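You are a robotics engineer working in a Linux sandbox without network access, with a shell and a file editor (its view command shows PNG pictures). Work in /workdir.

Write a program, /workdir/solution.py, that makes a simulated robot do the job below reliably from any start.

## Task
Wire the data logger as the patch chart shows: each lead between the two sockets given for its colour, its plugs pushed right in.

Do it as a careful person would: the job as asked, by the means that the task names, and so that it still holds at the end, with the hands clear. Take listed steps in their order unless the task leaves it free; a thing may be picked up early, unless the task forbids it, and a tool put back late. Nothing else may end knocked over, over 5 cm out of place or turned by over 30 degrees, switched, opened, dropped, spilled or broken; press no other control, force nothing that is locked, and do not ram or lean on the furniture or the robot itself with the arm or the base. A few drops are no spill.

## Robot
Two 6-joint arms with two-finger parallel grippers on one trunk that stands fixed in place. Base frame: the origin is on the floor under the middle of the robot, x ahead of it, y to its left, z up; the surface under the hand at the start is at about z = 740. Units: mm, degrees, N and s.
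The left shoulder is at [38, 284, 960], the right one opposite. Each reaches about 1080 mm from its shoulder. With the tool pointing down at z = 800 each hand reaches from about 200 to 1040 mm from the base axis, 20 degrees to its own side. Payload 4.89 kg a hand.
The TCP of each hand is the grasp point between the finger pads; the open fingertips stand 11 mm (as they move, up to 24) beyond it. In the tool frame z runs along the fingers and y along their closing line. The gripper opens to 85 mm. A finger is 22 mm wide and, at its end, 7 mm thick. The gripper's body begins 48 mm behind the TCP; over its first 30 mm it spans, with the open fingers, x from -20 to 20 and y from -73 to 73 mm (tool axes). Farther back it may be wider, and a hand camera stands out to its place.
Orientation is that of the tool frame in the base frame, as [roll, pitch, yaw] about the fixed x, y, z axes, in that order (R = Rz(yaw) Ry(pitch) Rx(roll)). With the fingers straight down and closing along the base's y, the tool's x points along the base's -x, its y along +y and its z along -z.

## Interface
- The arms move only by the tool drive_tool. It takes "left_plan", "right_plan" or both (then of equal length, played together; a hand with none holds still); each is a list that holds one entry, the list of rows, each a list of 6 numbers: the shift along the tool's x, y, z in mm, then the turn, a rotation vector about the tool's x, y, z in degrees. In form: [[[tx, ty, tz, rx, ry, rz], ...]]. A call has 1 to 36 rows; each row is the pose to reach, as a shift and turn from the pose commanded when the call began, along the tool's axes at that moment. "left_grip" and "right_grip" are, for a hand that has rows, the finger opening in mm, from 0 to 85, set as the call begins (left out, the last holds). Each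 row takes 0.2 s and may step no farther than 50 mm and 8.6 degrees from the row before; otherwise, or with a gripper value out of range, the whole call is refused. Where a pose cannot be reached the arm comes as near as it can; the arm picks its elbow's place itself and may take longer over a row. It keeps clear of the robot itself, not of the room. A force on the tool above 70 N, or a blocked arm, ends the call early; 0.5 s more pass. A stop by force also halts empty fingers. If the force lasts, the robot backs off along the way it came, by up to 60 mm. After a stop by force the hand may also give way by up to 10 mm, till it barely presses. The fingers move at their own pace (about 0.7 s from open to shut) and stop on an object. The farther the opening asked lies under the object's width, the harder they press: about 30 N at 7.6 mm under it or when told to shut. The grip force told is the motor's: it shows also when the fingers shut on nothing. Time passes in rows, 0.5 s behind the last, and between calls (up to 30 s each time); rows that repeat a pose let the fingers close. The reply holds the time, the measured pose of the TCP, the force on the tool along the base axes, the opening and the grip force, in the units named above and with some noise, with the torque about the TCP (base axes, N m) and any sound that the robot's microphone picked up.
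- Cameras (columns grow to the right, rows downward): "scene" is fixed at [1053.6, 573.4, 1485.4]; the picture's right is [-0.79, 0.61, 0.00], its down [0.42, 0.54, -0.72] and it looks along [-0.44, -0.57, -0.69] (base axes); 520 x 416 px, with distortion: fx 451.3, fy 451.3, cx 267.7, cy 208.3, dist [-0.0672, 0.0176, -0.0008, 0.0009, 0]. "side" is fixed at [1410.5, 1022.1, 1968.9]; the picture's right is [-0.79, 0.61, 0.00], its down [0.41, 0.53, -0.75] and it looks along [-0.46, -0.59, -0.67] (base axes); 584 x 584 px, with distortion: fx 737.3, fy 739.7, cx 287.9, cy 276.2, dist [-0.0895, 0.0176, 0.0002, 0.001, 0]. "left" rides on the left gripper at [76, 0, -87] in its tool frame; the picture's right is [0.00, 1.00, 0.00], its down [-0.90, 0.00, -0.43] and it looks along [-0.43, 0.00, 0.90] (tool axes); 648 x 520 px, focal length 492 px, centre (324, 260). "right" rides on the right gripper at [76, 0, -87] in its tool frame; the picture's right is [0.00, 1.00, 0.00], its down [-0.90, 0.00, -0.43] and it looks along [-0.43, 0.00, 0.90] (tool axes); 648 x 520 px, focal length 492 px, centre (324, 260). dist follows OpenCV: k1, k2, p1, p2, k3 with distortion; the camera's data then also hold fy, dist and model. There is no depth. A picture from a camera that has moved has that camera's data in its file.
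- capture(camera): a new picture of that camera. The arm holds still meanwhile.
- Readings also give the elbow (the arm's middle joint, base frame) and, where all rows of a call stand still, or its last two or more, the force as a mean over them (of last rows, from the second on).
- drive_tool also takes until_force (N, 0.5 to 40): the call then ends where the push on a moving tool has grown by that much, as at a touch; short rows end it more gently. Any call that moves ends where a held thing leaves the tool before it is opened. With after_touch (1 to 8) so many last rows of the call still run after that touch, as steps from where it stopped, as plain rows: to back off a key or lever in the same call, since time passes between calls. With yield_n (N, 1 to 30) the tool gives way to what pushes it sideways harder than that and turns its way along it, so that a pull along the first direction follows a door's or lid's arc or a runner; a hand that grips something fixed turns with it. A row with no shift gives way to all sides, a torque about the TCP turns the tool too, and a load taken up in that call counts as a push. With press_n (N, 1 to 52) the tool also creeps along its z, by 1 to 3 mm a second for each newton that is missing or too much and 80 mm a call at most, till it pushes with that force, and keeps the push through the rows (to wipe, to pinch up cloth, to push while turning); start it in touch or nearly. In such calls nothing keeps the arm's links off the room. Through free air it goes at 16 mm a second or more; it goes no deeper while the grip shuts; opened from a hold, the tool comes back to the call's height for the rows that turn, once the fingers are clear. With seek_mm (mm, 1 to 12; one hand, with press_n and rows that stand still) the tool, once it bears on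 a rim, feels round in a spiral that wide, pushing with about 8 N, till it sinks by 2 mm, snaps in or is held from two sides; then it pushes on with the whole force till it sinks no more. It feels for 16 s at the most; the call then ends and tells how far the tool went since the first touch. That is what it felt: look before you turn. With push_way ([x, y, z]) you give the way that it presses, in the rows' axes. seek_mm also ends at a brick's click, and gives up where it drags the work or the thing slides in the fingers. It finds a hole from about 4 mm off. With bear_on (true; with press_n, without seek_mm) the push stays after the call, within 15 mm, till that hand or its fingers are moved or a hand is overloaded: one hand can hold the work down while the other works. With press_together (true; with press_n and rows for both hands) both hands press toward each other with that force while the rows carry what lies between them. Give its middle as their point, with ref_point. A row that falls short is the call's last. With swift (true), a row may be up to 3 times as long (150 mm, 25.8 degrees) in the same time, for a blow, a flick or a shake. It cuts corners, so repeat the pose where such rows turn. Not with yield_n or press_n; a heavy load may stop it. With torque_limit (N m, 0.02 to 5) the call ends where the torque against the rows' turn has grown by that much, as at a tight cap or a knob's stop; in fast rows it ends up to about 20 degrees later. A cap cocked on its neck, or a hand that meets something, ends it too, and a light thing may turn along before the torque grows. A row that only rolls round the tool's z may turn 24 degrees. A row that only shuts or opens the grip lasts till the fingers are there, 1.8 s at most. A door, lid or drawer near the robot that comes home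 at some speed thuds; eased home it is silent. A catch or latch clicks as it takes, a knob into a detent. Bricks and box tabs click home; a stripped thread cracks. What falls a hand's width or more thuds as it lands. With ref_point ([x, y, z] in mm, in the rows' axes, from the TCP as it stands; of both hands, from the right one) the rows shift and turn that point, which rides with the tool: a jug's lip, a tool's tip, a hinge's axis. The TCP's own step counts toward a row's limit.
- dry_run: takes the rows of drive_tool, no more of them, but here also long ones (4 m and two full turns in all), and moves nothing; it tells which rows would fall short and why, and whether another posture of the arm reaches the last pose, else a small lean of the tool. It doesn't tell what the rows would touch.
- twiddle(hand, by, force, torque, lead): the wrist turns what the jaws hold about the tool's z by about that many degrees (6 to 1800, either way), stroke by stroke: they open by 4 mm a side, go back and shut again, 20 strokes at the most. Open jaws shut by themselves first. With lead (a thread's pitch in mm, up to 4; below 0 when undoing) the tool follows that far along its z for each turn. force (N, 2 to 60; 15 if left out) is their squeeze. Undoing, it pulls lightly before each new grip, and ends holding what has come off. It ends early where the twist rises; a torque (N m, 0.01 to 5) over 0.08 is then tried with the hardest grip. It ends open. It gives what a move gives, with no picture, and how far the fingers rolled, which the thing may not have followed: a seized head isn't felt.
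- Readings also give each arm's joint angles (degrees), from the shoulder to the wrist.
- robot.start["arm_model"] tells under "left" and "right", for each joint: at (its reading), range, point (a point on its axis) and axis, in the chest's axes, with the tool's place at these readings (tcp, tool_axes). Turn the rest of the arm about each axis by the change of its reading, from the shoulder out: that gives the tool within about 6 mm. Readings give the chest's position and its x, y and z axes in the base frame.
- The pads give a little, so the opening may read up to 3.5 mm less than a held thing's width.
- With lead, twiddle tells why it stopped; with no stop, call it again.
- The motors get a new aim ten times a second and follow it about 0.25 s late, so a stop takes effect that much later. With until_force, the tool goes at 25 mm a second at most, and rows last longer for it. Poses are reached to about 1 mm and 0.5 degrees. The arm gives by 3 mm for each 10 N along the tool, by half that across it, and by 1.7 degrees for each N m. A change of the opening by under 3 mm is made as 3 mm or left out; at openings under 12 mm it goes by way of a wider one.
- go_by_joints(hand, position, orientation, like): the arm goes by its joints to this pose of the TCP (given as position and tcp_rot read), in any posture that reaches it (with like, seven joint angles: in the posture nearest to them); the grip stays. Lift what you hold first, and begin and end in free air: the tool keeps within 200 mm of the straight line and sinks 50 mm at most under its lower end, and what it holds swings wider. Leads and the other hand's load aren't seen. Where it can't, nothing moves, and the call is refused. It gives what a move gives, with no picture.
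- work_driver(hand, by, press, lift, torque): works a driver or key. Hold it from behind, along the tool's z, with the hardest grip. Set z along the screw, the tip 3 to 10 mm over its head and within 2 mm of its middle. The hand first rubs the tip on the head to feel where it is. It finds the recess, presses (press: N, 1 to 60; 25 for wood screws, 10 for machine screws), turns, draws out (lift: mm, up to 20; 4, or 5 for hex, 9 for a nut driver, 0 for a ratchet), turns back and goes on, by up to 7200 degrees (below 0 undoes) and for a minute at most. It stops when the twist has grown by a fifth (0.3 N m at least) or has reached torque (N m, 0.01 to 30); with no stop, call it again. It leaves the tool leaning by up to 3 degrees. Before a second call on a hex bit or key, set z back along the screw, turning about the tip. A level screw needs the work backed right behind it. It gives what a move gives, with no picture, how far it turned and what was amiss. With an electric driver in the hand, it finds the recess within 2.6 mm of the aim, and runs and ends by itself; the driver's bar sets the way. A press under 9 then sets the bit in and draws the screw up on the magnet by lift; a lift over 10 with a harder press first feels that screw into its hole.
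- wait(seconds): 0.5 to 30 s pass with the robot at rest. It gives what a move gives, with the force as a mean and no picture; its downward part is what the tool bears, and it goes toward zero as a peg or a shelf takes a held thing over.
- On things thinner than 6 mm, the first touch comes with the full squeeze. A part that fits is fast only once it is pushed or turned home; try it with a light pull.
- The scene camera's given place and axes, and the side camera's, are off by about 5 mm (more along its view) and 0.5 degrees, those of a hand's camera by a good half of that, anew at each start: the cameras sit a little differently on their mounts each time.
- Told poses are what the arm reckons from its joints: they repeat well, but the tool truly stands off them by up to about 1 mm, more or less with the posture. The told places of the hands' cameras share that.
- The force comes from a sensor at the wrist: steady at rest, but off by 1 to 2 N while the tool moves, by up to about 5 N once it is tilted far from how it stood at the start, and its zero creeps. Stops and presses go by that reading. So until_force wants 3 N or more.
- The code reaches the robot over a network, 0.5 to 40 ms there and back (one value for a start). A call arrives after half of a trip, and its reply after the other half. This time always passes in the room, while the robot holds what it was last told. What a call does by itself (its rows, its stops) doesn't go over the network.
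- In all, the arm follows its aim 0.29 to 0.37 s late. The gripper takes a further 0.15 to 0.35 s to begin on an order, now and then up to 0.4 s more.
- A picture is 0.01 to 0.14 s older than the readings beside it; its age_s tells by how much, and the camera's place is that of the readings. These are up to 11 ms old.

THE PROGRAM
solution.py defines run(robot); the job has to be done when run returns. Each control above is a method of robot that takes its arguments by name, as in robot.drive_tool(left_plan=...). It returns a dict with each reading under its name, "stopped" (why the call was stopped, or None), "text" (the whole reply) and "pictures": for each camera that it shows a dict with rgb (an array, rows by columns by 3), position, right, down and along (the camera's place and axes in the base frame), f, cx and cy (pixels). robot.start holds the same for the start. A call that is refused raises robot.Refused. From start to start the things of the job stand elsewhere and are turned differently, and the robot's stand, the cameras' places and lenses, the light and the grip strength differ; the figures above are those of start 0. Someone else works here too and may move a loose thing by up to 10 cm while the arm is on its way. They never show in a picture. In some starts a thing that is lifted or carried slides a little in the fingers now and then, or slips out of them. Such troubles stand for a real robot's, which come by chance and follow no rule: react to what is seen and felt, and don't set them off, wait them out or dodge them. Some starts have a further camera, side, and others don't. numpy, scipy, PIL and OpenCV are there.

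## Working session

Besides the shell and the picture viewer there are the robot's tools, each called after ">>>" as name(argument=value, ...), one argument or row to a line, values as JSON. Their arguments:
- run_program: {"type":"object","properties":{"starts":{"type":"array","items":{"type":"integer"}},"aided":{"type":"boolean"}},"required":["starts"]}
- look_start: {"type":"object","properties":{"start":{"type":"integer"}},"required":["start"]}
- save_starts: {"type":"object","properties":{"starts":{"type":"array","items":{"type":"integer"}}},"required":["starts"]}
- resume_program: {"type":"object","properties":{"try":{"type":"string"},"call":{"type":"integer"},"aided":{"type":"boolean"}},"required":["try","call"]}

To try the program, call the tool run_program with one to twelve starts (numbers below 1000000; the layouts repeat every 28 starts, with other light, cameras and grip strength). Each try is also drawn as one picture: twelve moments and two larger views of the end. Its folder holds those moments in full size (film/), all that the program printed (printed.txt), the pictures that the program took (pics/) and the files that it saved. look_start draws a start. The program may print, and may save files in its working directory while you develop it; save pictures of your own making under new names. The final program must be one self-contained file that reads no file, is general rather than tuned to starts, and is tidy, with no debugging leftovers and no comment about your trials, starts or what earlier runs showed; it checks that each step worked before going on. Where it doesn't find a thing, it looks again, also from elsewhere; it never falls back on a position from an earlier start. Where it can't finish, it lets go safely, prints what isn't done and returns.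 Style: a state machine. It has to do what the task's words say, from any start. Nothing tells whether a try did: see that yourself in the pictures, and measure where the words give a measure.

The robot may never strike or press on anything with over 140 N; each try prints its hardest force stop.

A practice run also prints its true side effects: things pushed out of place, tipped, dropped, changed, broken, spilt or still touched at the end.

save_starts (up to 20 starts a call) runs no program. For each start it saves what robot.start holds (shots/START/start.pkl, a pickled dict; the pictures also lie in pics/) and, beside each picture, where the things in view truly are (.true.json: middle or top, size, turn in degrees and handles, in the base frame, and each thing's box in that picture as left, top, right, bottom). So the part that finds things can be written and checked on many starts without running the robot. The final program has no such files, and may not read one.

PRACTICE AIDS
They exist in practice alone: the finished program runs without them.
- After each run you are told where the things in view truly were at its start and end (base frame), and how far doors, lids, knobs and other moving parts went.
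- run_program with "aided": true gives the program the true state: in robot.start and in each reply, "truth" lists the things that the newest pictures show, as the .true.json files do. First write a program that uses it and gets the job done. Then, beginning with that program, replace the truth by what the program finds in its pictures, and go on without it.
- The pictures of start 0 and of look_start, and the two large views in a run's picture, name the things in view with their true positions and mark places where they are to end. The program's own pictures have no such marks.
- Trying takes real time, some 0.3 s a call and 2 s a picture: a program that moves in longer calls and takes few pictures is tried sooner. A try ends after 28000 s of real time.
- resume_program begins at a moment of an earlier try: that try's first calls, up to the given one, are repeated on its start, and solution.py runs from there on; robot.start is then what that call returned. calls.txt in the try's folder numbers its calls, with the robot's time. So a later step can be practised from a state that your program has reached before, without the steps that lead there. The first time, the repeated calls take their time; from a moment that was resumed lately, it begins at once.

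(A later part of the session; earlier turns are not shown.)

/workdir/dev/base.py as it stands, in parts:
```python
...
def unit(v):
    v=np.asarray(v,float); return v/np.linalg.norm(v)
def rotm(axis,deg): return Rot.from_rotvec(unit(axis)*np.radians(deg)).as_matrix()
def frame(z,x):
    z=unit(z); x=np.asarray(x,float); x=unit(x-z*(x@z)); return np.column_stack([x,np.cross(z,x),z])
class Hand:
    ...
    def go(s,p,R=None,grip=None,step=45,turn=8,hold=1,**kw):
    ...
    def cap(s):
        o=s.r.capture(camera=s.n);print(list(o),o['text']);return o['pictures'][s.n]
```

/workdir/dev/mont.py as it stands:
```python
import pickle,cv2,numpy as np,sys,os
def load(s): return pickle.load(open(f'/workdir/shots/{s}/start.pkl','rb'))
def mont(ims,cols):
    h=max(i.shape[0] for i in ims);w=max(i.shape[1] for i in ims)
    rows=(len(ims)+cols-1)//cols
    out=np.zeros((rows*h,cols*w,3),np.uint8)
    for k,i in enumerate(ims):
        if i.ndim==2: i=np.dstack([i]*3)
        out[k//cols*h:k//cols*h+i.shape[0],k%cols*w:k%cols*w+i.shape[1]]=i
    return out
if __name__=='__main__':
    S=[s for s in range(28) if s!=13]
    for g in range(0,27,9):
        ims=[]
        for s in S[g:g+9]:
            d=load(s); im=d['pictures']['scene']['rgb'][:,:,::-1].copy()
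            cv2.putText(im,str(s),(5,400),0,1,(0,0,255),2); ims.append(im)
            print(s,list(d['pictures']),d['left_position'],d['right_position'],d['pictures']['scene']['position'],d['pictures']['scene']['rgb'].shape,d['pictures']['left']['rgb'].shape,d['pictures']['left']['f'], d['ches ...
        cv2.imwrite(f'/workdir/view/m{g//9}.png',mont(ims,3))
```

```bash
cd /workdir; ls runs/004_start0 runs/004_start0/*/; cat runs/004_start0/calls.txt | head -8 | cut -c1-300; python3 - <<'E'
import sys; sys.path.insert(0,'/workdir/dev')
from mont import *
P=pickle.load(open('runs/004_start0/pics.pkl','rb'))
cv2.imwrite('/workdir/view/a.png',mont([p['rgb'][:,:,::-1] for p in P],3))
E
```

```text
runs/004_start0:
calls.txt
film
film.png
pics
pics.pkl
printed.txt
solution.py

runs/004_start0/film/:
00_0s.png
01_0s.png
02_5s.png
03_5s.png
04_13s.png
05_13s.png
06_19s.png
07_19s.png
08_19s.png
09_19s.png
10_19s.png
11_19s.png

runs/004_start0/pics/:
000_left.json
000_left.png
000_right.json
000_right.png
000_scene.json
000_scene.png
000_side.json
000_side.png
002_left.json
002_left.png
005_left.json
005_left.png
007_left.json
007_left.png
009_left.json
009_left.png
011_left.json
011_left.png
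014_left.json
014_left.png
016_left.json
016_left.png
018_left.json
018_left.png
021_left.json
021_left.png
022_scene.json
022_scene.png
1 3.5 s drive_tool
2 3.5 s capture
3 5.3 s drive_tool
4 5.3 s capture
5 7.0 s drive_tool
6 7.0 s capture
7 8.3 s drive_tool
8 8.3 s capture
```

View /workdir/view/a.png

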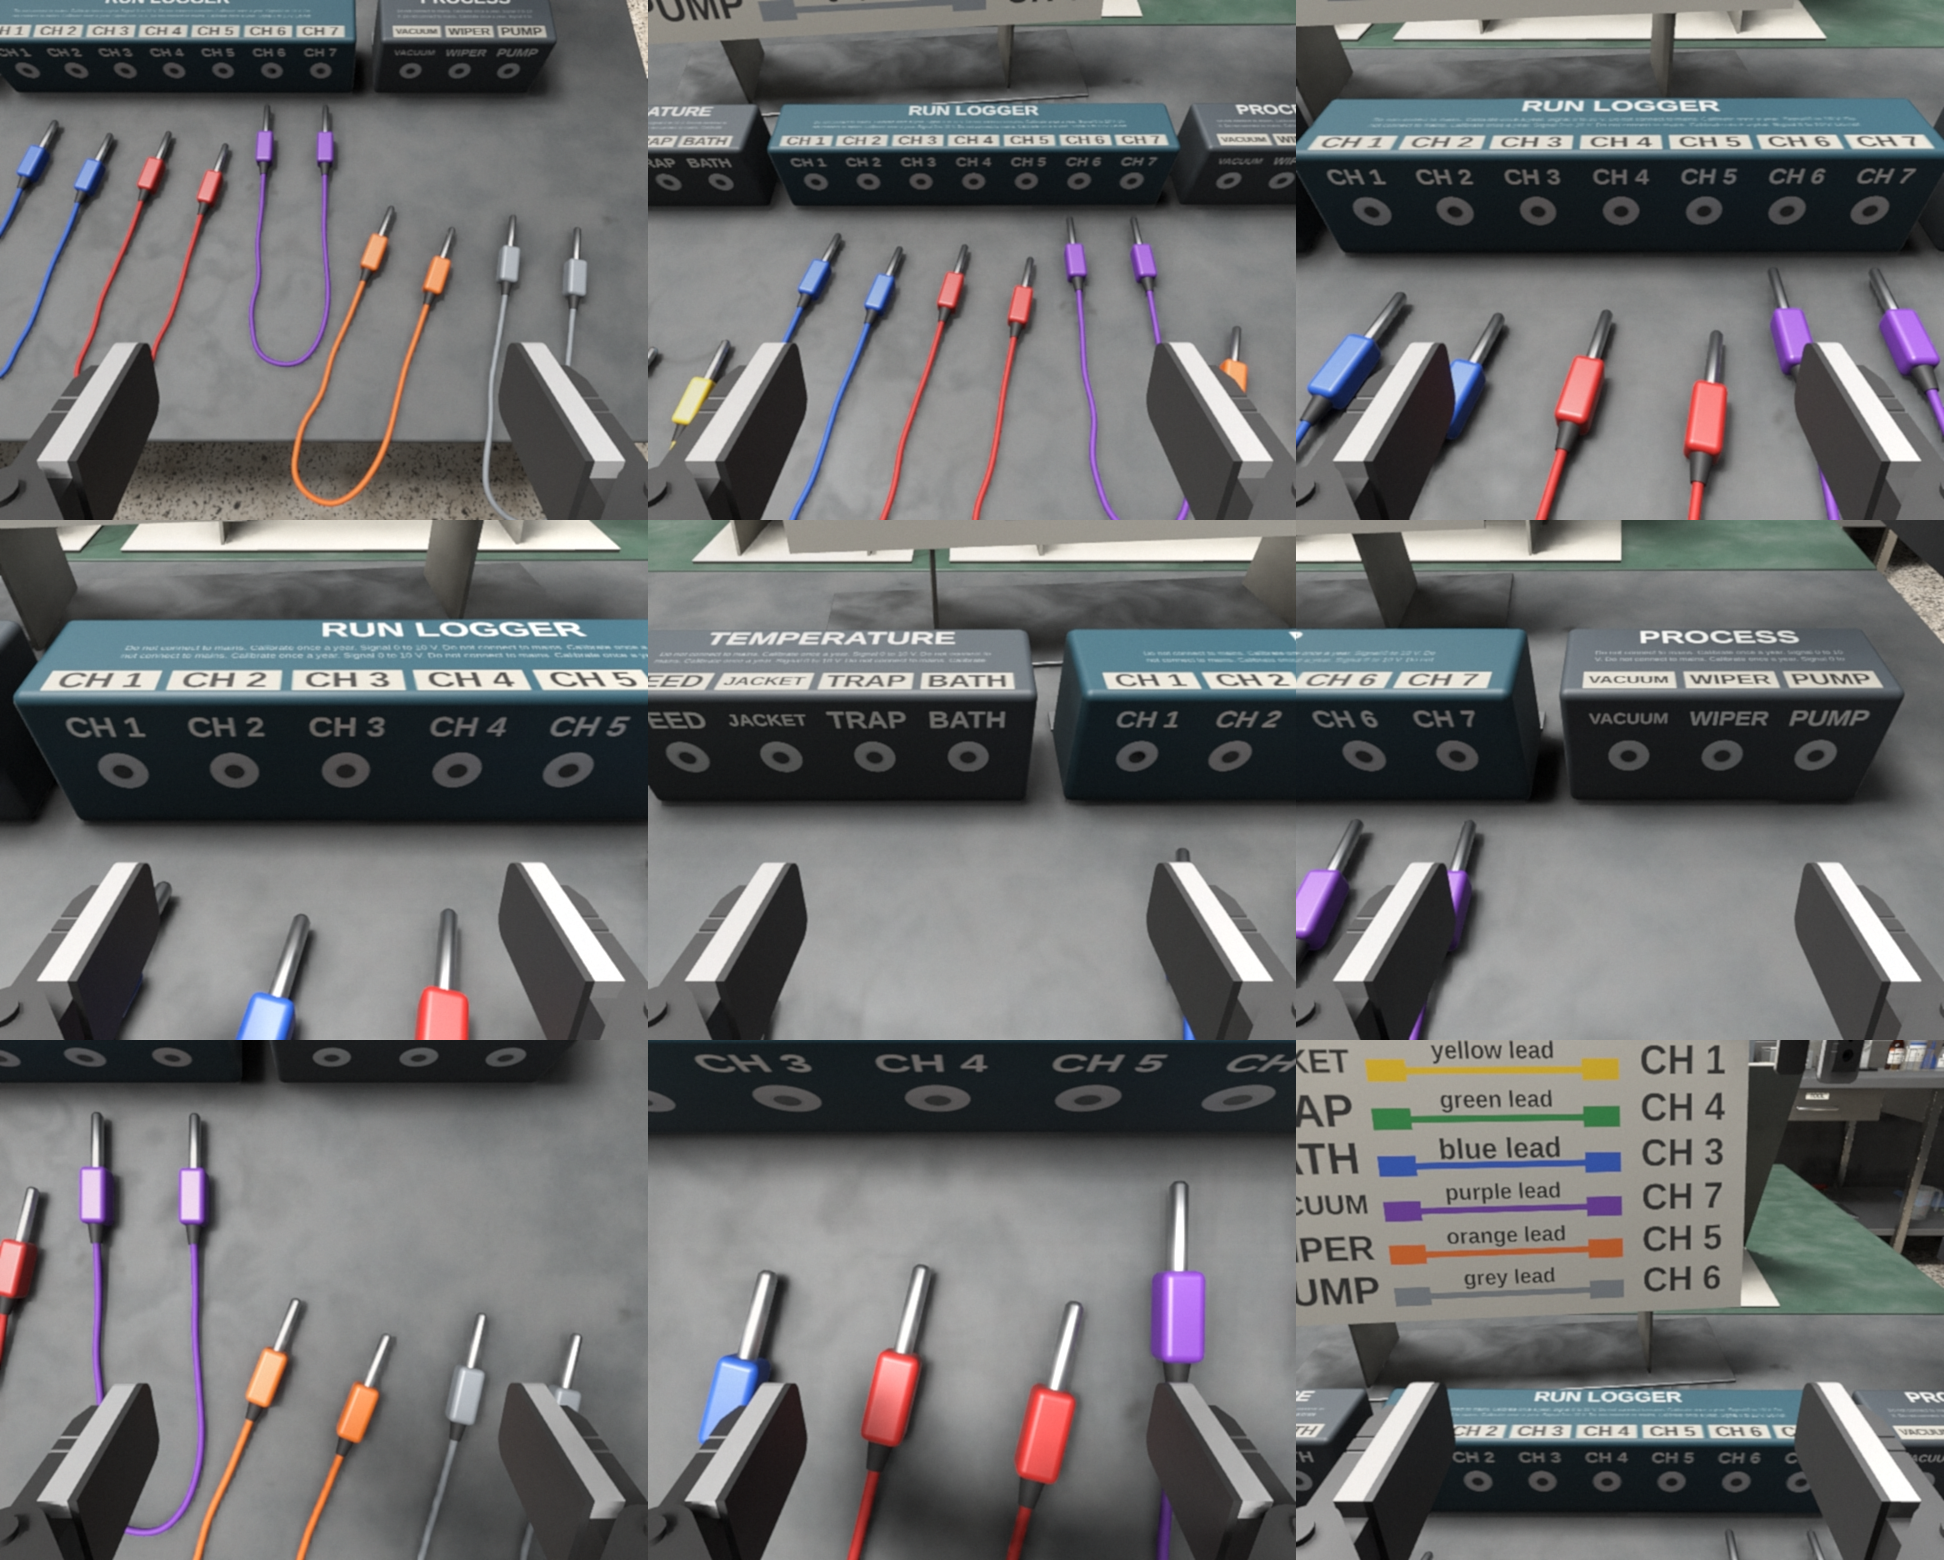

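```bash
cd /workdir; cat > dev/cam.py <<'E'
import numpy as np, cv2, pickle, json
def ray(p,uv):
    uv=np.asarray(uv,float)
    d=p['along']+np.multiply.outer((uv[...,0]-p['cx'])/p['f'],p['right'])+np.multiply.outer((uv[...,1]-p['cy'])/p['f'],p['down'])
    return d/np.linalg.norm(d,axis=-1,keepdims=True)
def proj(p,X):
    d=np.asarray(X,float)-p['position'];z=d@p['along']
    return np.stack([p['cx']+p['f']*(d@p['right'])/z,p['cy']+p['f']*(d@p['down'])/z],-1)
def tri(obs):
    A=np.zeros((3,3));b=np.zeros(3)
    for p,uv in obs:
        d=ray(p,uv);M=np.eye(3)-np.outer(d,d);A+=M;b+=M@p['position']
    X=np.linalg.solve(A,b);return X,[(proj(p,X)-uv).round(1) for p,uv in obs]
def onz(p,uv,z):
    d=ray(p,uv);return p['position']+d*((z-p['position'][2])/d[...,2:3])
def ortho(p,o,ex,ey,w,h,s=2):
    u,v=np.meshgrid(np.arange(int(w*s))/s,np.arange(int(h*s))/s)
    X=np.asarray(o,float)+u[...,None]*np.asarray(ex,float)+v[...,None]*np.asarray(ey,float)
    m=proj(p,X).astype(np.float32)
    return cv2.remap(p['rgb'],m[...,0],m[...,1],cv2.INTER_LINEAR)
E
python3 - <<'E'
import sys; sys.path.insert(0,'/workdir/dev')
from cam import *; from mont import *
P=pickle.load(open('runs/004_start0/pics.pkl','rb'))
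def o(i,x,y): return (P[i],np.array([x-648*(i%3),y-520*(i//3)],float))
print('ch1',tri([o(0,27,70),o(1,816,181),o(2,1372,211),o(3,123,770),o(4,1137,756)]))
print('ch4',tri([o(0,174,70),o(1,973,181),o(2,1621,211),o(3,457,770),o(7,937,1100),o(8,1607,1482)]))
print('ch7',tri([o(0,323,70),o(1,1131,181),o(2,1870,211),o(5,1459,756),o(6,173,1058)]))
print('bath',tri([o(1,720,181),o(4,968,757)]))
print('trap',tri([o(1,668,181),o(4,875,757)]))
print('vac',tri([o(0,410,70),o(1,1228,181),o(5,1629,756),o(6,332,1058)]))
print('pump',tri([o(0,508,70),o(5,1815,756),o(6,505,1058)]))
a=ortho(P[7],[690,-80,747],[-1,0,0],[0,1,0],140,130,6)
b=ortho(P[7],[690,-80,754],[-1,0,0],[0,1,0],140,130,6)
c=ortho(P[3],[800,-106,810],[-1,0,0],[0,0,-1],140,80,6)
d=ortho(P[5],[520,-106,810],[-1,0,0],[0,0,-1],140,80,6)
cv2.imwrite('view/a.png',mont([x[:,:,::-1] for x in (a,b,c,d)],2))
E
```

```text
ch1 (array([774.72112003, -86.83377117, 771.3724214 ]), [array([ 0.1, -0.3]), array([-0.6,  0.2]), array([ 0.1, -0.2]), array([0.4, 0.6]), array([0.2, 0. ])])
ch4 (array([648.94114885, -86.85267893, 771.16199592]), [array([-0.2,  0.3]), array([0.1, 0.1]), array([ 0.1, -0.1]), array([-0.1,  0.8]), array([ 1.7, -0.3]), array([-0.5, -0.8])])
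ch7 (array([522.25927065, -87.25523118, 770.79460537]), [array([-1.8,  0.7]), array([ 0.8, -0.2]), array([ 0.5, -0.3]), array([ 0.1, -0.2]), array([ 1.7, -0.7])])
bath (array([850.8235095 , -86.67179162, 771.4172384 ]), [array([0. , 0.4]), array([-0.1, -0.7])])
trap (array([892.64496542, -87.06708344, 771.08059918]), [array([0.1, 0.4]), array([-0.1, -0.8])])
vac (array([445.80824853, -86.98279636, 771.22509068]), [array([0. , 0.9]), array([-0. , -0.4]), array([-0.3, -0.6]), array([ 0.4, -0.2])])
pump (array([361.75696085, -87.30700363, 771.18665101]), [array([-0.4,  0.9]), array([ 0.3, -1.1]), array([ 0.6, -0.5])])
```

View /workdir/view/a.png

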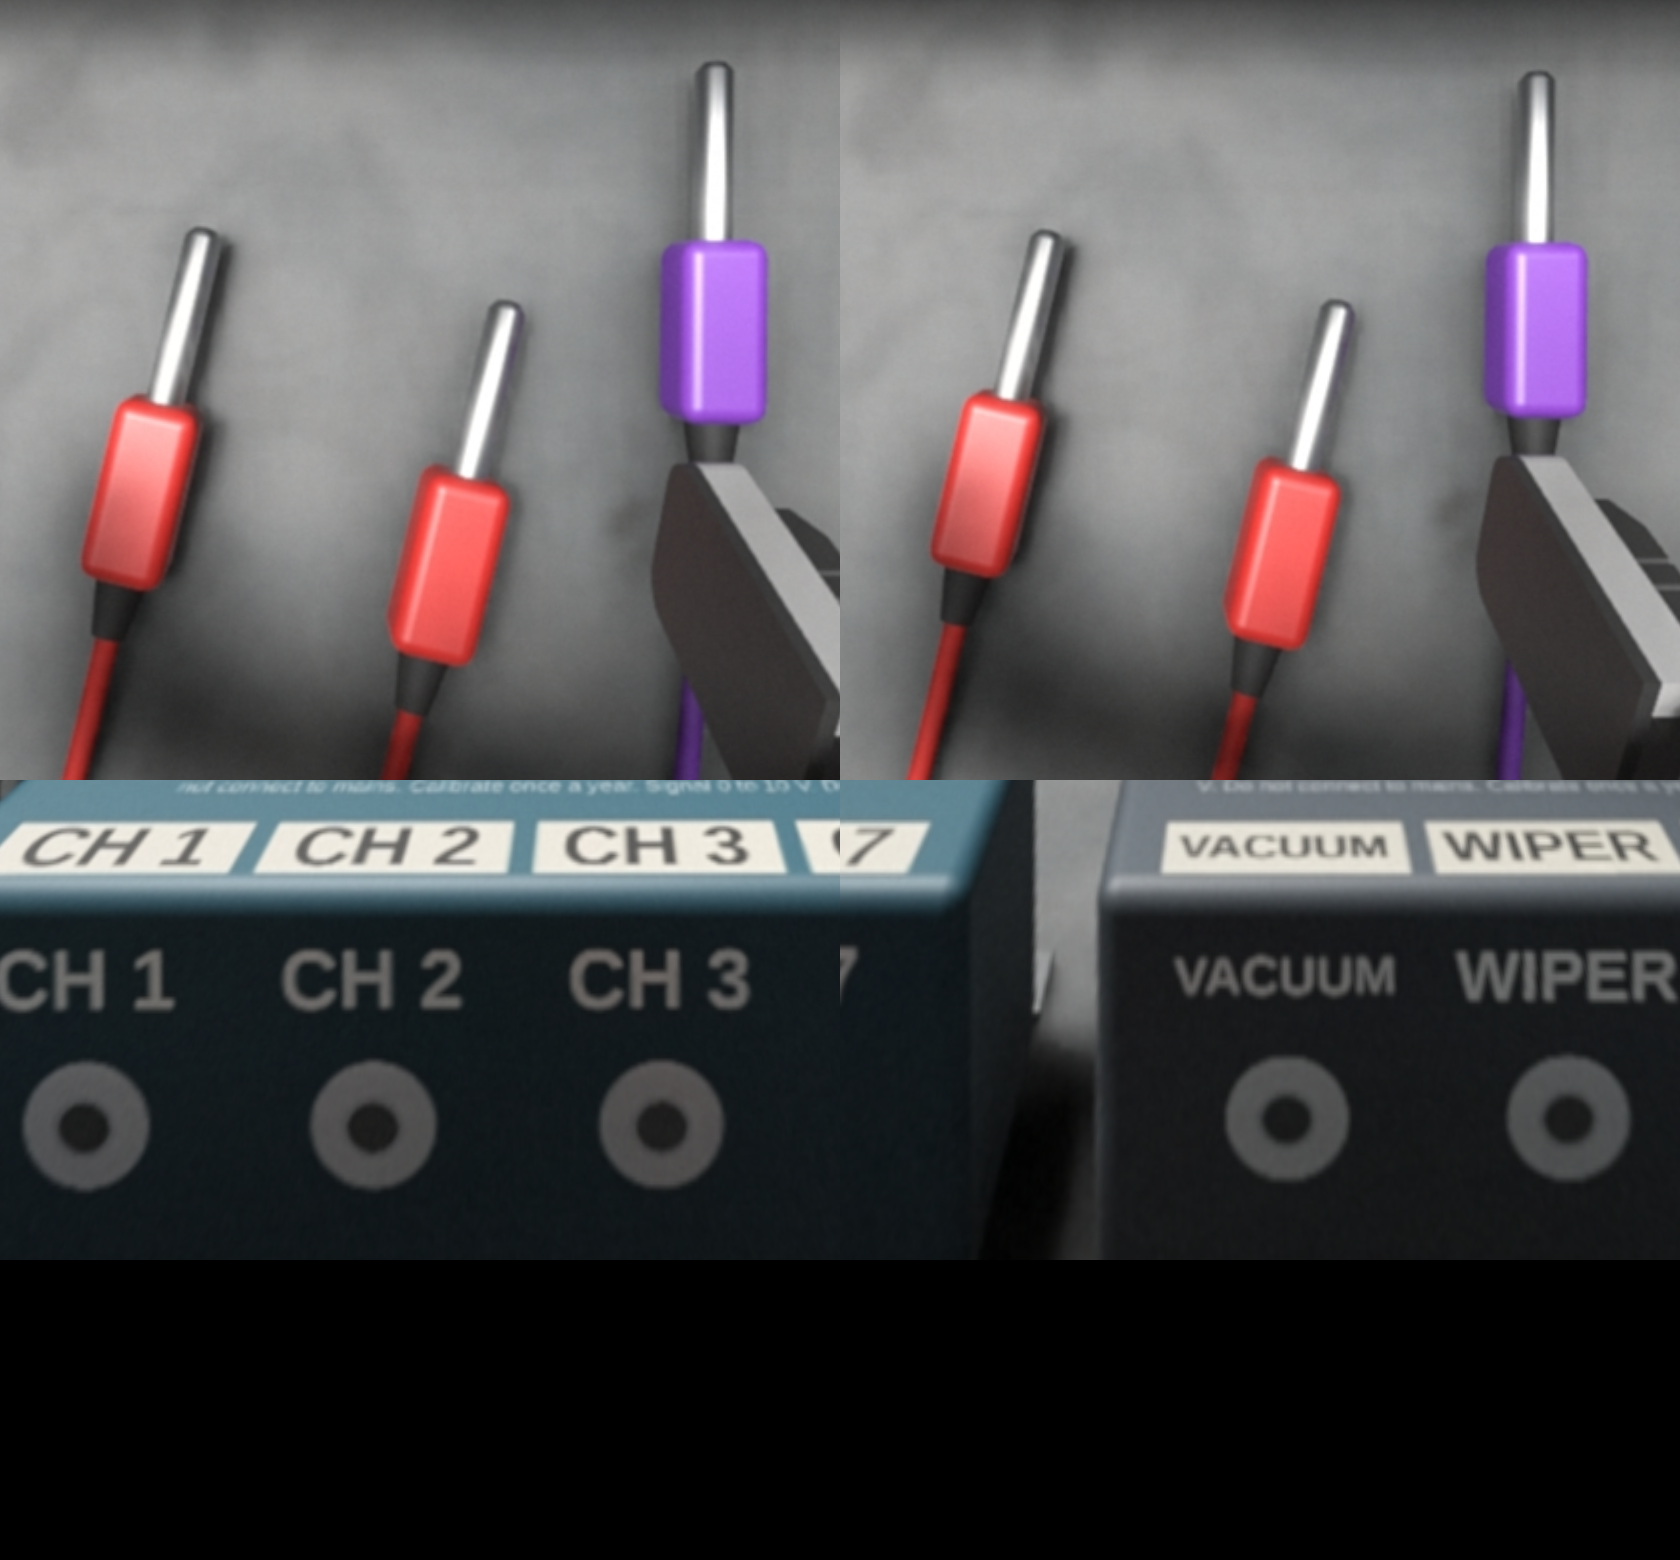

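```bash
cd /workdir; sed -i "s/print(list(o),o\['text'\]);/s.truth=o.get('truth');/" dev/base.py; cat > dev/ex2.py <<'E'
def tool(axis,pitch,roll=0):
    axis=unit(axis); up=unit(np.array([0,0,1.])-axis*axis[2]); up=rotm(axis,roll)@up
    a=np.radians(pitch)
    return frame(axis*np.sin(a)-up*np.cos(a),axis*np.cos(a)+up*np.sin(a))
def plugs(L,col):
    T=L.truth
    if isinstance(T,dict):T=T['things']
    return [t for t in T if t['name']==col+' plug']
def run(robot):
    t0=time.time()
    L=Hand(robot,'left')
    print(str(robot.start['truth'])[:600])
    pics=[]
    A=40
    L.go([520,100,900],tool([0,-1,0],A),grip=14)
    pics.append(L.cap());print([t['name'] for t in (L.truth['things'] if isinstance(L.truth,dict) else L.truth)])
    L.go([560,70,775])
    o=L.go([560,70,755],step=3,until_force=4)
    L.go([560,70,790],grip=28)
    L.go([560,70,775]);L.go([560,70,755],step=3,until_force=4)
    L.go([560,70,800])
    for c,yaw,sock in [([665,-9,747],166,[732.7,-87,770.5]),([767,-21,747],165,[850.7,-87,770.5])]:
        ax=np.array([-np.sin(np.radians(yaw)),np.cos(np.radians(yaw)),0]);R=tool(ax,A)
        front=np.array(c)+5*ax
        corner=front-ax*20;corner[2]=741.5
        p=corner-R@[-11,0,23.5]
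        L.go(p+[0,0,50],R,grip=28);pics.append(L.cap())
        L.go(p,step=15);pics.append(L.cap())
        L.go(p,grip=0,hold=5);pics.append(L.cap())
        loc=R.T@(front-p)
        L.go(p+[0,0,50],step=20);pics.append(L.cap());print(plugs(L,'red'),plugs(L,'blue'))
        ax=np.array([0,-1,0]);R=tool(ax,A);home=np.array(sock)-R@loc
        L.go(home-ax*45+[0,0,25],R,step=25)
        L.go(home-ax*35,R,step=15,hold=3);pics.append(L.cap());print(plugs(L,'red'),plugs(L,'blue'))
        for d in [32,30,28,26,24,22,20,16,12,8,6,4,3,2,1,0,-1,-2,-3,-4,-5]:
            o=L.go(home-ax*d,hold=2)
            if 'sound' in o['text'] or 'click' in o['text']:print(o['text'])
            if np.linalg.norm(L.f)>40:break
        pics.append(L.cap());print(plugs(L,'red'),plugs(L,'blue'))
        L.go(L.mp)
        L.go(L.p,grip=28,hold=4)
        L.go(L.p+[0,10,50],step=20);pics.append(L.cap());print(plugs(L,'red'),plugs(L,'blue'))
    L.go([750,100,950],tool([0,-1,0],45),grip=85);pics.append(L.cap())
    print('real',time.time()-t0)
    pickle.dump(pics,open('pics.pkl','wb'))
E
cat dev/base.py dev/ex2.py > solution.py
```

```text
(no output)
```

>>> run_program(
  starts=[0],
  aided=true,
)

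```text
start 0: the program ran to its end; ended at 98 s after 84 calls; force stops 0; side effects: none; picture: runs/005_start0/film.png
truly, at the start (base frame, mm): green lead middle [940.0, 157.0, 743.0]; green plug middle [974.0, 39.0, 747.0], turned -178.0 degrees; green plug middle [922.0, 39.0, 747.0], turned -176.0 degrees; yellow lead middle [877.0, 190.0, 742.0]; yellow plug middle [879.0, 77.0, 747.0], turned 165.0 degrees; yellow plug middle [828.0, 72.0, 747.0], turned 170.0 degrees; blue lead middle [771.0, 100.0, 743.0]; blue plug middle [767.0, -21.0, 747.0], turned 165.0 degrees; blue plug middle [716.0, -8.0, 747.0], turned 165.0 degrees; red lead middle [667.0, 112.0, 743.0]; red plug middle [665.0, -9.0, 747.0], turned 166.0 degrees; red plug middle [614.0, 3.0, 747.0], turned 166.0 degrees; purple lead middle [548.0, 83.0, 743.0]; purple plug middle [572.0, -36.0, 747.0], turned 179.0 degrees; purple plug middle [520.0, -35.0, 747.0], turned 179.0 degrees; orange lead middle [496.0, 181.0, 743.0]
truly, at the end (base frame, mm): green lead middle [940.0, 157.0, 743.0]; green plug middle [974.0, 39.0, 747.0], turned -178.0 degrees; green plug middle [922.0, 39.0, 747.0], turned -176.0 degrees; yellow lead middle [877.0, 190.0, 742.0]; yellow plug middle [879.0, 77.0, 747.0], turned 164.0 degrees; yellow plug middle [828.0, 72.0, 747.0], turned 170.0 degrees; blue lead middle [825.0, 58.0, 752.0]; blue plug middle [852.0, -83.0, 772.0], turned -180.0 degrees; blue plug middle [713.0, -9.0, 747.0], turned 145.0 degrees; red lead middle [724.0, 59.0, 749.0]; red plug middle [734.0, -81.0, 772.0], turned -180.0 degrees; red plug middle [610.0, 2.0, 747.0], turned 140.0 degrees; purple lead middle [548.0, 83.0, 743.0]; purple plug middle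 [572.0, -36.0, 747.0], turned 179.0 degrees; purple plug middle [520.0, -35.0, 747.0], turned 179.0 degrees; orange lead middle [496.0, 181.0, 743.0]
eft t 82.5 cmd [850.7 -58.3 790.1] at [851.7 -54.9 791.4] err 3.8 rot 0.3 f [ 1.2 10.5  4.2] w 14.1 29.9 None []
left t 83.8 cmd [850.7 -59.3 790.1] at [851.8 -56.  791.7] err 3.9 rot 0.3 f [ 1.6 10.2  4.8] w 14.1 29.4 None []
left t 85.1 cmd [850.7 -60.3 790.1] at [851.5 -57.5 791.6] err 3.3 rot 0.3 f [ 1.3 10.2  5.1] w 14.1 29.6 None []
left t 86.4 cmd [850.7 -61.3 790.1] at [851.5 -57.5 791.6] err 4.2 rot 0.3 f [ 1.1 10.3  4.8] w 14.1 29.8 None []
left t 87.7 cmd [850.7 -62.3 790.1] at [851.9 -58.6 791.5] err 4.2 rot 0.3 f [ 1.9 10.3  3.4] w 14.1 29.8 None []
left t 89.0 cmd [850.7 -63.3 790.1] at [851.8 -59.9 791.6] err 3.9 rot 0.3 f [ 1.2 10.2  2.9] w 14.1 29.6 None []
left t 90.3 cmd [850.7 -64.3 790.1] at [851.8 -61.2 791.8] err 3.7 rot 0.4 f [ 1.  10.1  2.4] w 14.1 29.8 None []
left t 91.6 cmd [850.7 -65.3 790.1] at [851.9 -61.8 791.6] err 4.0 rot 0.3 f [ 0.  10.9  2. ] w 14.1 29.9 None []
[{'name': 'red plug', 'centre': [734.0, -81.0, 772.0], 'size': [14.0, 14.0, 70.0], 'yaw': -180.0, 'tilt': 90, 'foot_top_z': [765.0, 779.0]}, {'name': 'red plug', 'centre': [610.0, 2.0, 747.0], 'size': [14.0, 14.0, 70.0], 'yaw': 140.0, 'tilt': 90, 'foot_top_z': [740.0, 754.0]}] [{'name': 'blue plug', 'centre': [852.0, -83.0, 772.0], 'size': [14.0, 14.0, 70.0], 'yaw': -180.0, 'tilt': 90, 'foot_top_z': [765.0, 779.0]}, {'name': 'blue plug', 'centre': [713.0, -9.0, 747.0], 'size': [14.0, 14.0, 70.0], 'yaw': 145.0, 'tilt': 90, 'foot_top_z': [740.0, 754.0]}]
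left t 92.7 cmd [851.9 -61.8 791.6] at [852.  -61.7 791.5] err 0.2 rot 0.1 f [ 0.6  2.6 -0.1] w 14.1 29.9 None []
left t 94.8 cmd [851.9 -61.8 791.6] at [851.3 -62.6 791.6] err 1.0 rot 0.4 f [-1.1  0.6  0.8] w 27.9 0.0 None []
left t 96.3 cmd [851.9 -51.8 841.6] at [851.3 -52.3 841.6] err 0.8 rot 0.4 f [0.  0.8 1.2] w 27.9 0.0 None []
[{'name': 'red plug', 'centre': [734.0, -81.0, 772.0], 'size': [14.0, 14.0, 70.0], 'yaw': -180.0, 'tilt': 90, 'foot_top_z': [765.0, 779.0]}, {'name': 'red plug', 'centre': [610.0, 2.0, 747.0], 'size': [14.0, 14.0, 70.0], 'yaw': 140.0, 'tilt': 90, 'foot_top_z': [740.0, 754.0]}] [{'name': 'blue plug', 'centre': [852.0, -83.0, 772.0], 'size': [14.0, 14.0, 70.0], 'yaw': -180.0, 'tilt': 90, 'foot_top_z': [765.0, 779.0]}, {'name': 'blue plug', 'centre': [713.0, -9.0, 747.0], 'size': [14.0, 14.0, 70.0], 'yaw': 145.0, 'tilt': 90, 'foot_top_z': [740.0, 754.0]}]
left t 98.2 cmd [750. 100. 950.] at [749.7  99.2 950. ] err 0.9 rot 0.3 f [-0.5  1.   1.2] w 85.1 0.1 None []
real 117.58352780342102
```

```bash
cd /workdir; cut -c1-260 runs/005_start0/printed.txt | head -75; python3 - <<'E'
import sys; sys.path.insert(0,'/workdir/dev')
from mont import *
P=pickle.load(open('runs/005_start0/pics.pkl','rb'))
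cv2.imwrite('/workdir/view/a.png',mont([P[i]['rgb'][:,:,::-1] for i in (1,2,4,5,6,7,12,14,15)],3))
E
```

```text
[{'name': 'green lead', 'centre': [940.0, 157.0, 743.0], 'corners': [[911.0, 220.0, 744.0], [920.0, 72.0, 747.0], [973.0, 72.0, 747.0], [951.0, 225.0, 745.0]], 'top_z': 747.0}, {'name': 'green plug', 'centre': [974.0, 39.0, 747.0], 'size': [14.0, 14.0, 70.0], 
left t 3.5 cmd [520. 100. 900.] at [519.8 100.1 900.2] err 0.3 rot 0.1 f [-1.1  1.6  1.6] w 13.7 0.1 None []
['green lead', 'green plug', 'green plug', 'yellow lead', 'yellow plug', 'yellow plug', 'blue lead', 'blue plug', 'blue plug', 'red lead', 'red plug', 'red plug', 'purple lead', 'purple plug', 'purple plug', 'orange lead']
left t 5.0 cmd [560.  70. 775.] at [559.5  70.3 775.2] err 0.6 rot 0.1 f [-0.4  1.   1.7] w 13.7 0.0 None []
left t 6.8 cmd [560.  70. 755.] at [559.7  70.4 765.1] err 10.1 rot 0.1 f [0.  0.4 1.7] w 13.7 0.1 stopped in row 6 (left hand): the force on the tool changed by as much as was asked; the commanded pose now lies on the row's line, as far along as the tool got 
time: 6.8
left_position: [559.7, 70.4, 765.1]
left_tcp_rot: [-180.0, -39.9, -89.9]
left_wrist_force: [0.0, 0.4, 1.7]
left_moment: [-0.07, 0.03, 0.02]
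left_gripper_width: 13.7
left_gripper_force: 0.1
left_joint angles: [6.8, 37.3, 0.0, 118.3, 161.3, 50.4, 98.9]
left_elbow: [315.0, 383.0, 1298.0]
right_position: [514.5, -223.3, 1014.8]
right_tcp_rot: [-180.0, 0.0, -180.0]
right_wrist_force: [0.0, 0.6, 1.1]
right_moment: [-0.07, 0.0, 0.01]
right_gripper_width: 85.1
right_gripper_force: 0.0
right_joint angles: [7.7, 0.8, 0.0, 108.3, 109.1, 90.0, 7.7]
right_elbow: [65.1, -412.0, 1384.8]
left joints allow a turn about the tool's z of: [270.0, -70.0]
chest position: [-0.0, -0.0, 960.0]
chest axes: [[1.0, 0.0, 0.0], [0.0, 1.0, 0.0], [0.0, 0.0, 1.0]]
stopped in row 6 (left hand): the force on the tool changed by as much as was asked; the commanded pose now lies on the row's line, as far along as the tool got
left t 7.8 cmd [560.  70. 790.] at [560.2  70.  789.8] err 0.3 rot 0.0 f [-0.2  0.5  1.2] w 28.3 0.1 None []
left t 8.9 cmd [560.  70. 775.] at [559.9  70.2 774.5] err 0.5 rot 0.1 f [-0.8  0.8  2.3] w 28.3 0.1 None []
left t 10.5 cmd [560.  70. 755.] at [560.2  70.  768.2] err 13.2 rot 0.0 f [-0.4  0.5  2.5] w 28.3 0.1 stopped in row 5 (left hand): the force on the tool changed by as much as was asked; the commanded pose now lies on the row's line, as far along as the tool 
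time: 10.5
left_position: [560.2, 70.0, 768.2]
left_tcp_rot: [-180.0, -39.9, -89.9]
left_wrist_force: [-0.4, 0.5, 2.5]
left_moment: [-0.02, -0.04, 0.07]
left_gripper_width: 28.3
left_gripper_force: 0.1
left_joint angles: [6.8, 37.0, 0.0, 118.3, 160.9, 50.4, 98.9]
left_elbow: [313.0, 383.0, 1300.0]
right_position: [514.5, -223.2, 1014.8]
right_tcp_rot: [-180.0, 0.1, -180.0]
right_wrist_force: [0.0, 0.4, 1.1]
right_moment: [-0.06, 0.0, 0.01]
right_gripper_width: 85.1
right_gripper_force: 0.1
right_joint angles: [7.7, 0.8, 0.0, 108.3, 109.1, 90.0, 7.7]
right_elbow: [65.1, -412.0, 1384.8]
left joints allow a turn about the tool's z of: [270.0, -70.0]
chest position: [-0.0, -0.0, 960.0]
chest axes: [[1.0, 0.0, 0.0], [0.0, 1.0, 0.0], [0.0, 0.0, 1.0]]
stopped in row 5 (left hand): the force on the tool changed by as much as was asked; the commanded pose now lies on the row's line, as far along as the tool got
left t 11.6 cmd [560.  70. 800.] at [560.   70.3 799.7] err 0.4 rot 0.0 f [-0.7  1.1  1.3] w 28.3 0.1 None []
left t 13.1 cmd [670.2  12.  816.6] at [669.7  11.7 816.2] err 0.7 rot 0.2 f [-0.6  1.7  1.2] w 28.3 0.1 None []
left t 14.8 cmd [670.2  12.  766.6] at [670.1  11.8 766.2] err 0.5 rot 0.1 f [0.2 1.2 1.5] w 28.3 0.1 None []
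left t 17.1 cmd [670.2  12.  766.6] at [670.1  11.8 766.2] err 0.5 rot 0.1 f [0.3 1.3 1.9] w 14.1 29.4 None []
left t 18.6 cmd [670.2  12.  816.6] at [669.8  11.9 816.4] err 0.5 rot 0.1 f [-0.5  1.7  0.5] w 14.1 30.1 None []
[{'name': 'red plug', 'centre': [664.0, -9.0, 797.0], 'size': [14.0, 14.0, 70.0], 'yaw': 166.0, 'tilt': 90, 'foot_top_z': [790.0, 804.0]}, {'name': 'red plug', 'centre': [614.0, 3.0, 747.0], 'size': [14.0, 14.0, 70.0], 'yaw': 166.0, 'tilt': 90, 'foot_top_z': [
left t 20.1 cmd [732.7 -15.3 815.1] at [732.3 -15.7 814.5] err 0.8 rot 0.4 f [-0.3  0.3  0.9] w 14.1 29.1 None []
left t 21.9 cmd [732.7 -25.3 790.1] at [731.6 -26.  789.8] err 1.3 rot 0.4 f [-0.4  0.7  1.1] w 14.1 29.6 None []
[{'name': 'red plug', 'centre': [731.0, -48.0, 771.0], 'size': [14.0, 14.0, 70.0], 'yaw': 180.0, 'tilt': 90, 'foot_top_z': [763.0, 778.0]}, {'name': 'red plug', 'centre': [613.0, 2.0, 747.0], 'size': [14.0, 14.0, 70.0], 'yaw': 158.0, 'tilt': 90, 'foot_top_z': 
left t 23.2 cmd [732.7 -28.3 790.1] at [732.2 -28.7 789.9] err 0.7 rot 0.4 f [-0.7  1.1  2. ] w 14.1 29.8 None []
left t 24.5 cmd [732.7 -30.3 790.1] at [732.6 -30.  789.6] err 0.6 rot 0.4 f [-1.   1.   1.3] w 14.1 29.4 None []
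left t 25.8 cmd [732.7 -32.3 790.1] at [732.5 -32.2 790.2] err 0.3 rot 0.4 f [-0.4  2.8  1.4] w 14.1 29.5 None []
left t 27.1 cmd [732.7 -34.3 790.1] at [732.6 -32.8 790.7] err 1.6 rot 0.3 f [1.7 5.6 3. ] w 14.1 30.3 None []
left t 28.4 cmd [732.7 -36.3 790.1] at [733.8 -35.4 790.9] err 1.7 rot 0.5 f [2.8 3.3 3.7] w 14.1 29.4 None []
left t 29.6 cmd [732.7 -38.3 790.1] at [733.9 -37.9 791. ] err 1.6 rot 0.4 f [2.5 2.7 2.9] w 14.1 30.1 None []
left t 30.9 cmd [732.7 -40.3 790.1] at [733.3 -38.9 790.9] err 1.8 rot 0.5 f [4.5 3.2 3.2] w 14.1 29.7 None []
left t 32.2 cmd [732.7 -44.3 790.1] at [733.7 -41.9 790.9] err 2.7 rot 0.4 f [2.4 5.3 3.3] w 14.1 29.8 None []
left t 33.5 cmd [732.7 -48.3 790.1] at [733.8 -46.4 791.2] err 2.5 rot 0.3 f [2.7 5.5 2.8] w 14.1 30.0 None []
left t 34.8 cmd [732.7 -52.3 790.1] at [733.7 -49.2 791.5] err 3.6 rot 0.3 f [2.2 9.  3.9] w 14.1 29.5 None []
left t 36.1 cmd [732.7 -54.3 790.1] at [733.7 -49.6 791.4] err 5.0 rot 0.3 f [ 1.1 12.   5.7] w 14.1 29.9 None []
left t 37.4 cmd [732.7 -56.3 790.1] at [733.9 -50.5 791.2] err 6.0 rot 0.2 f [-0.3 16.   5.9] w 14.1 29.8 None []
left t 38.7 cmd [732.7 -57.3 790.1] at [733.8 -50.9 791.3] err 6.6 rot 0.3 f [ 0.5 18.5  5.9] w 14.1 29.8 None []
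left t 40.0 cmd [732.7 -58.3 790.1] at [734.  -51.1 791.3] err 7.4 rot 0.4 f [ 0.2 19.5  5.7] w 14.1 29.9 None []
left t 41.3 cmd [732.7 -59.3 790.1] at [734.1 -51.6 791.4] err 8.0 rot 0.4 f [-0.7 22.1  5.6] w 14.1 29.6 None []
left t 42.6 cmd [732.7 -60.3 790.1] at [733.9 -54.9 791.5] err 5.7 rot 0.3 f [ 0.3 15.   3.8] w 14.1 29.9 None []
```

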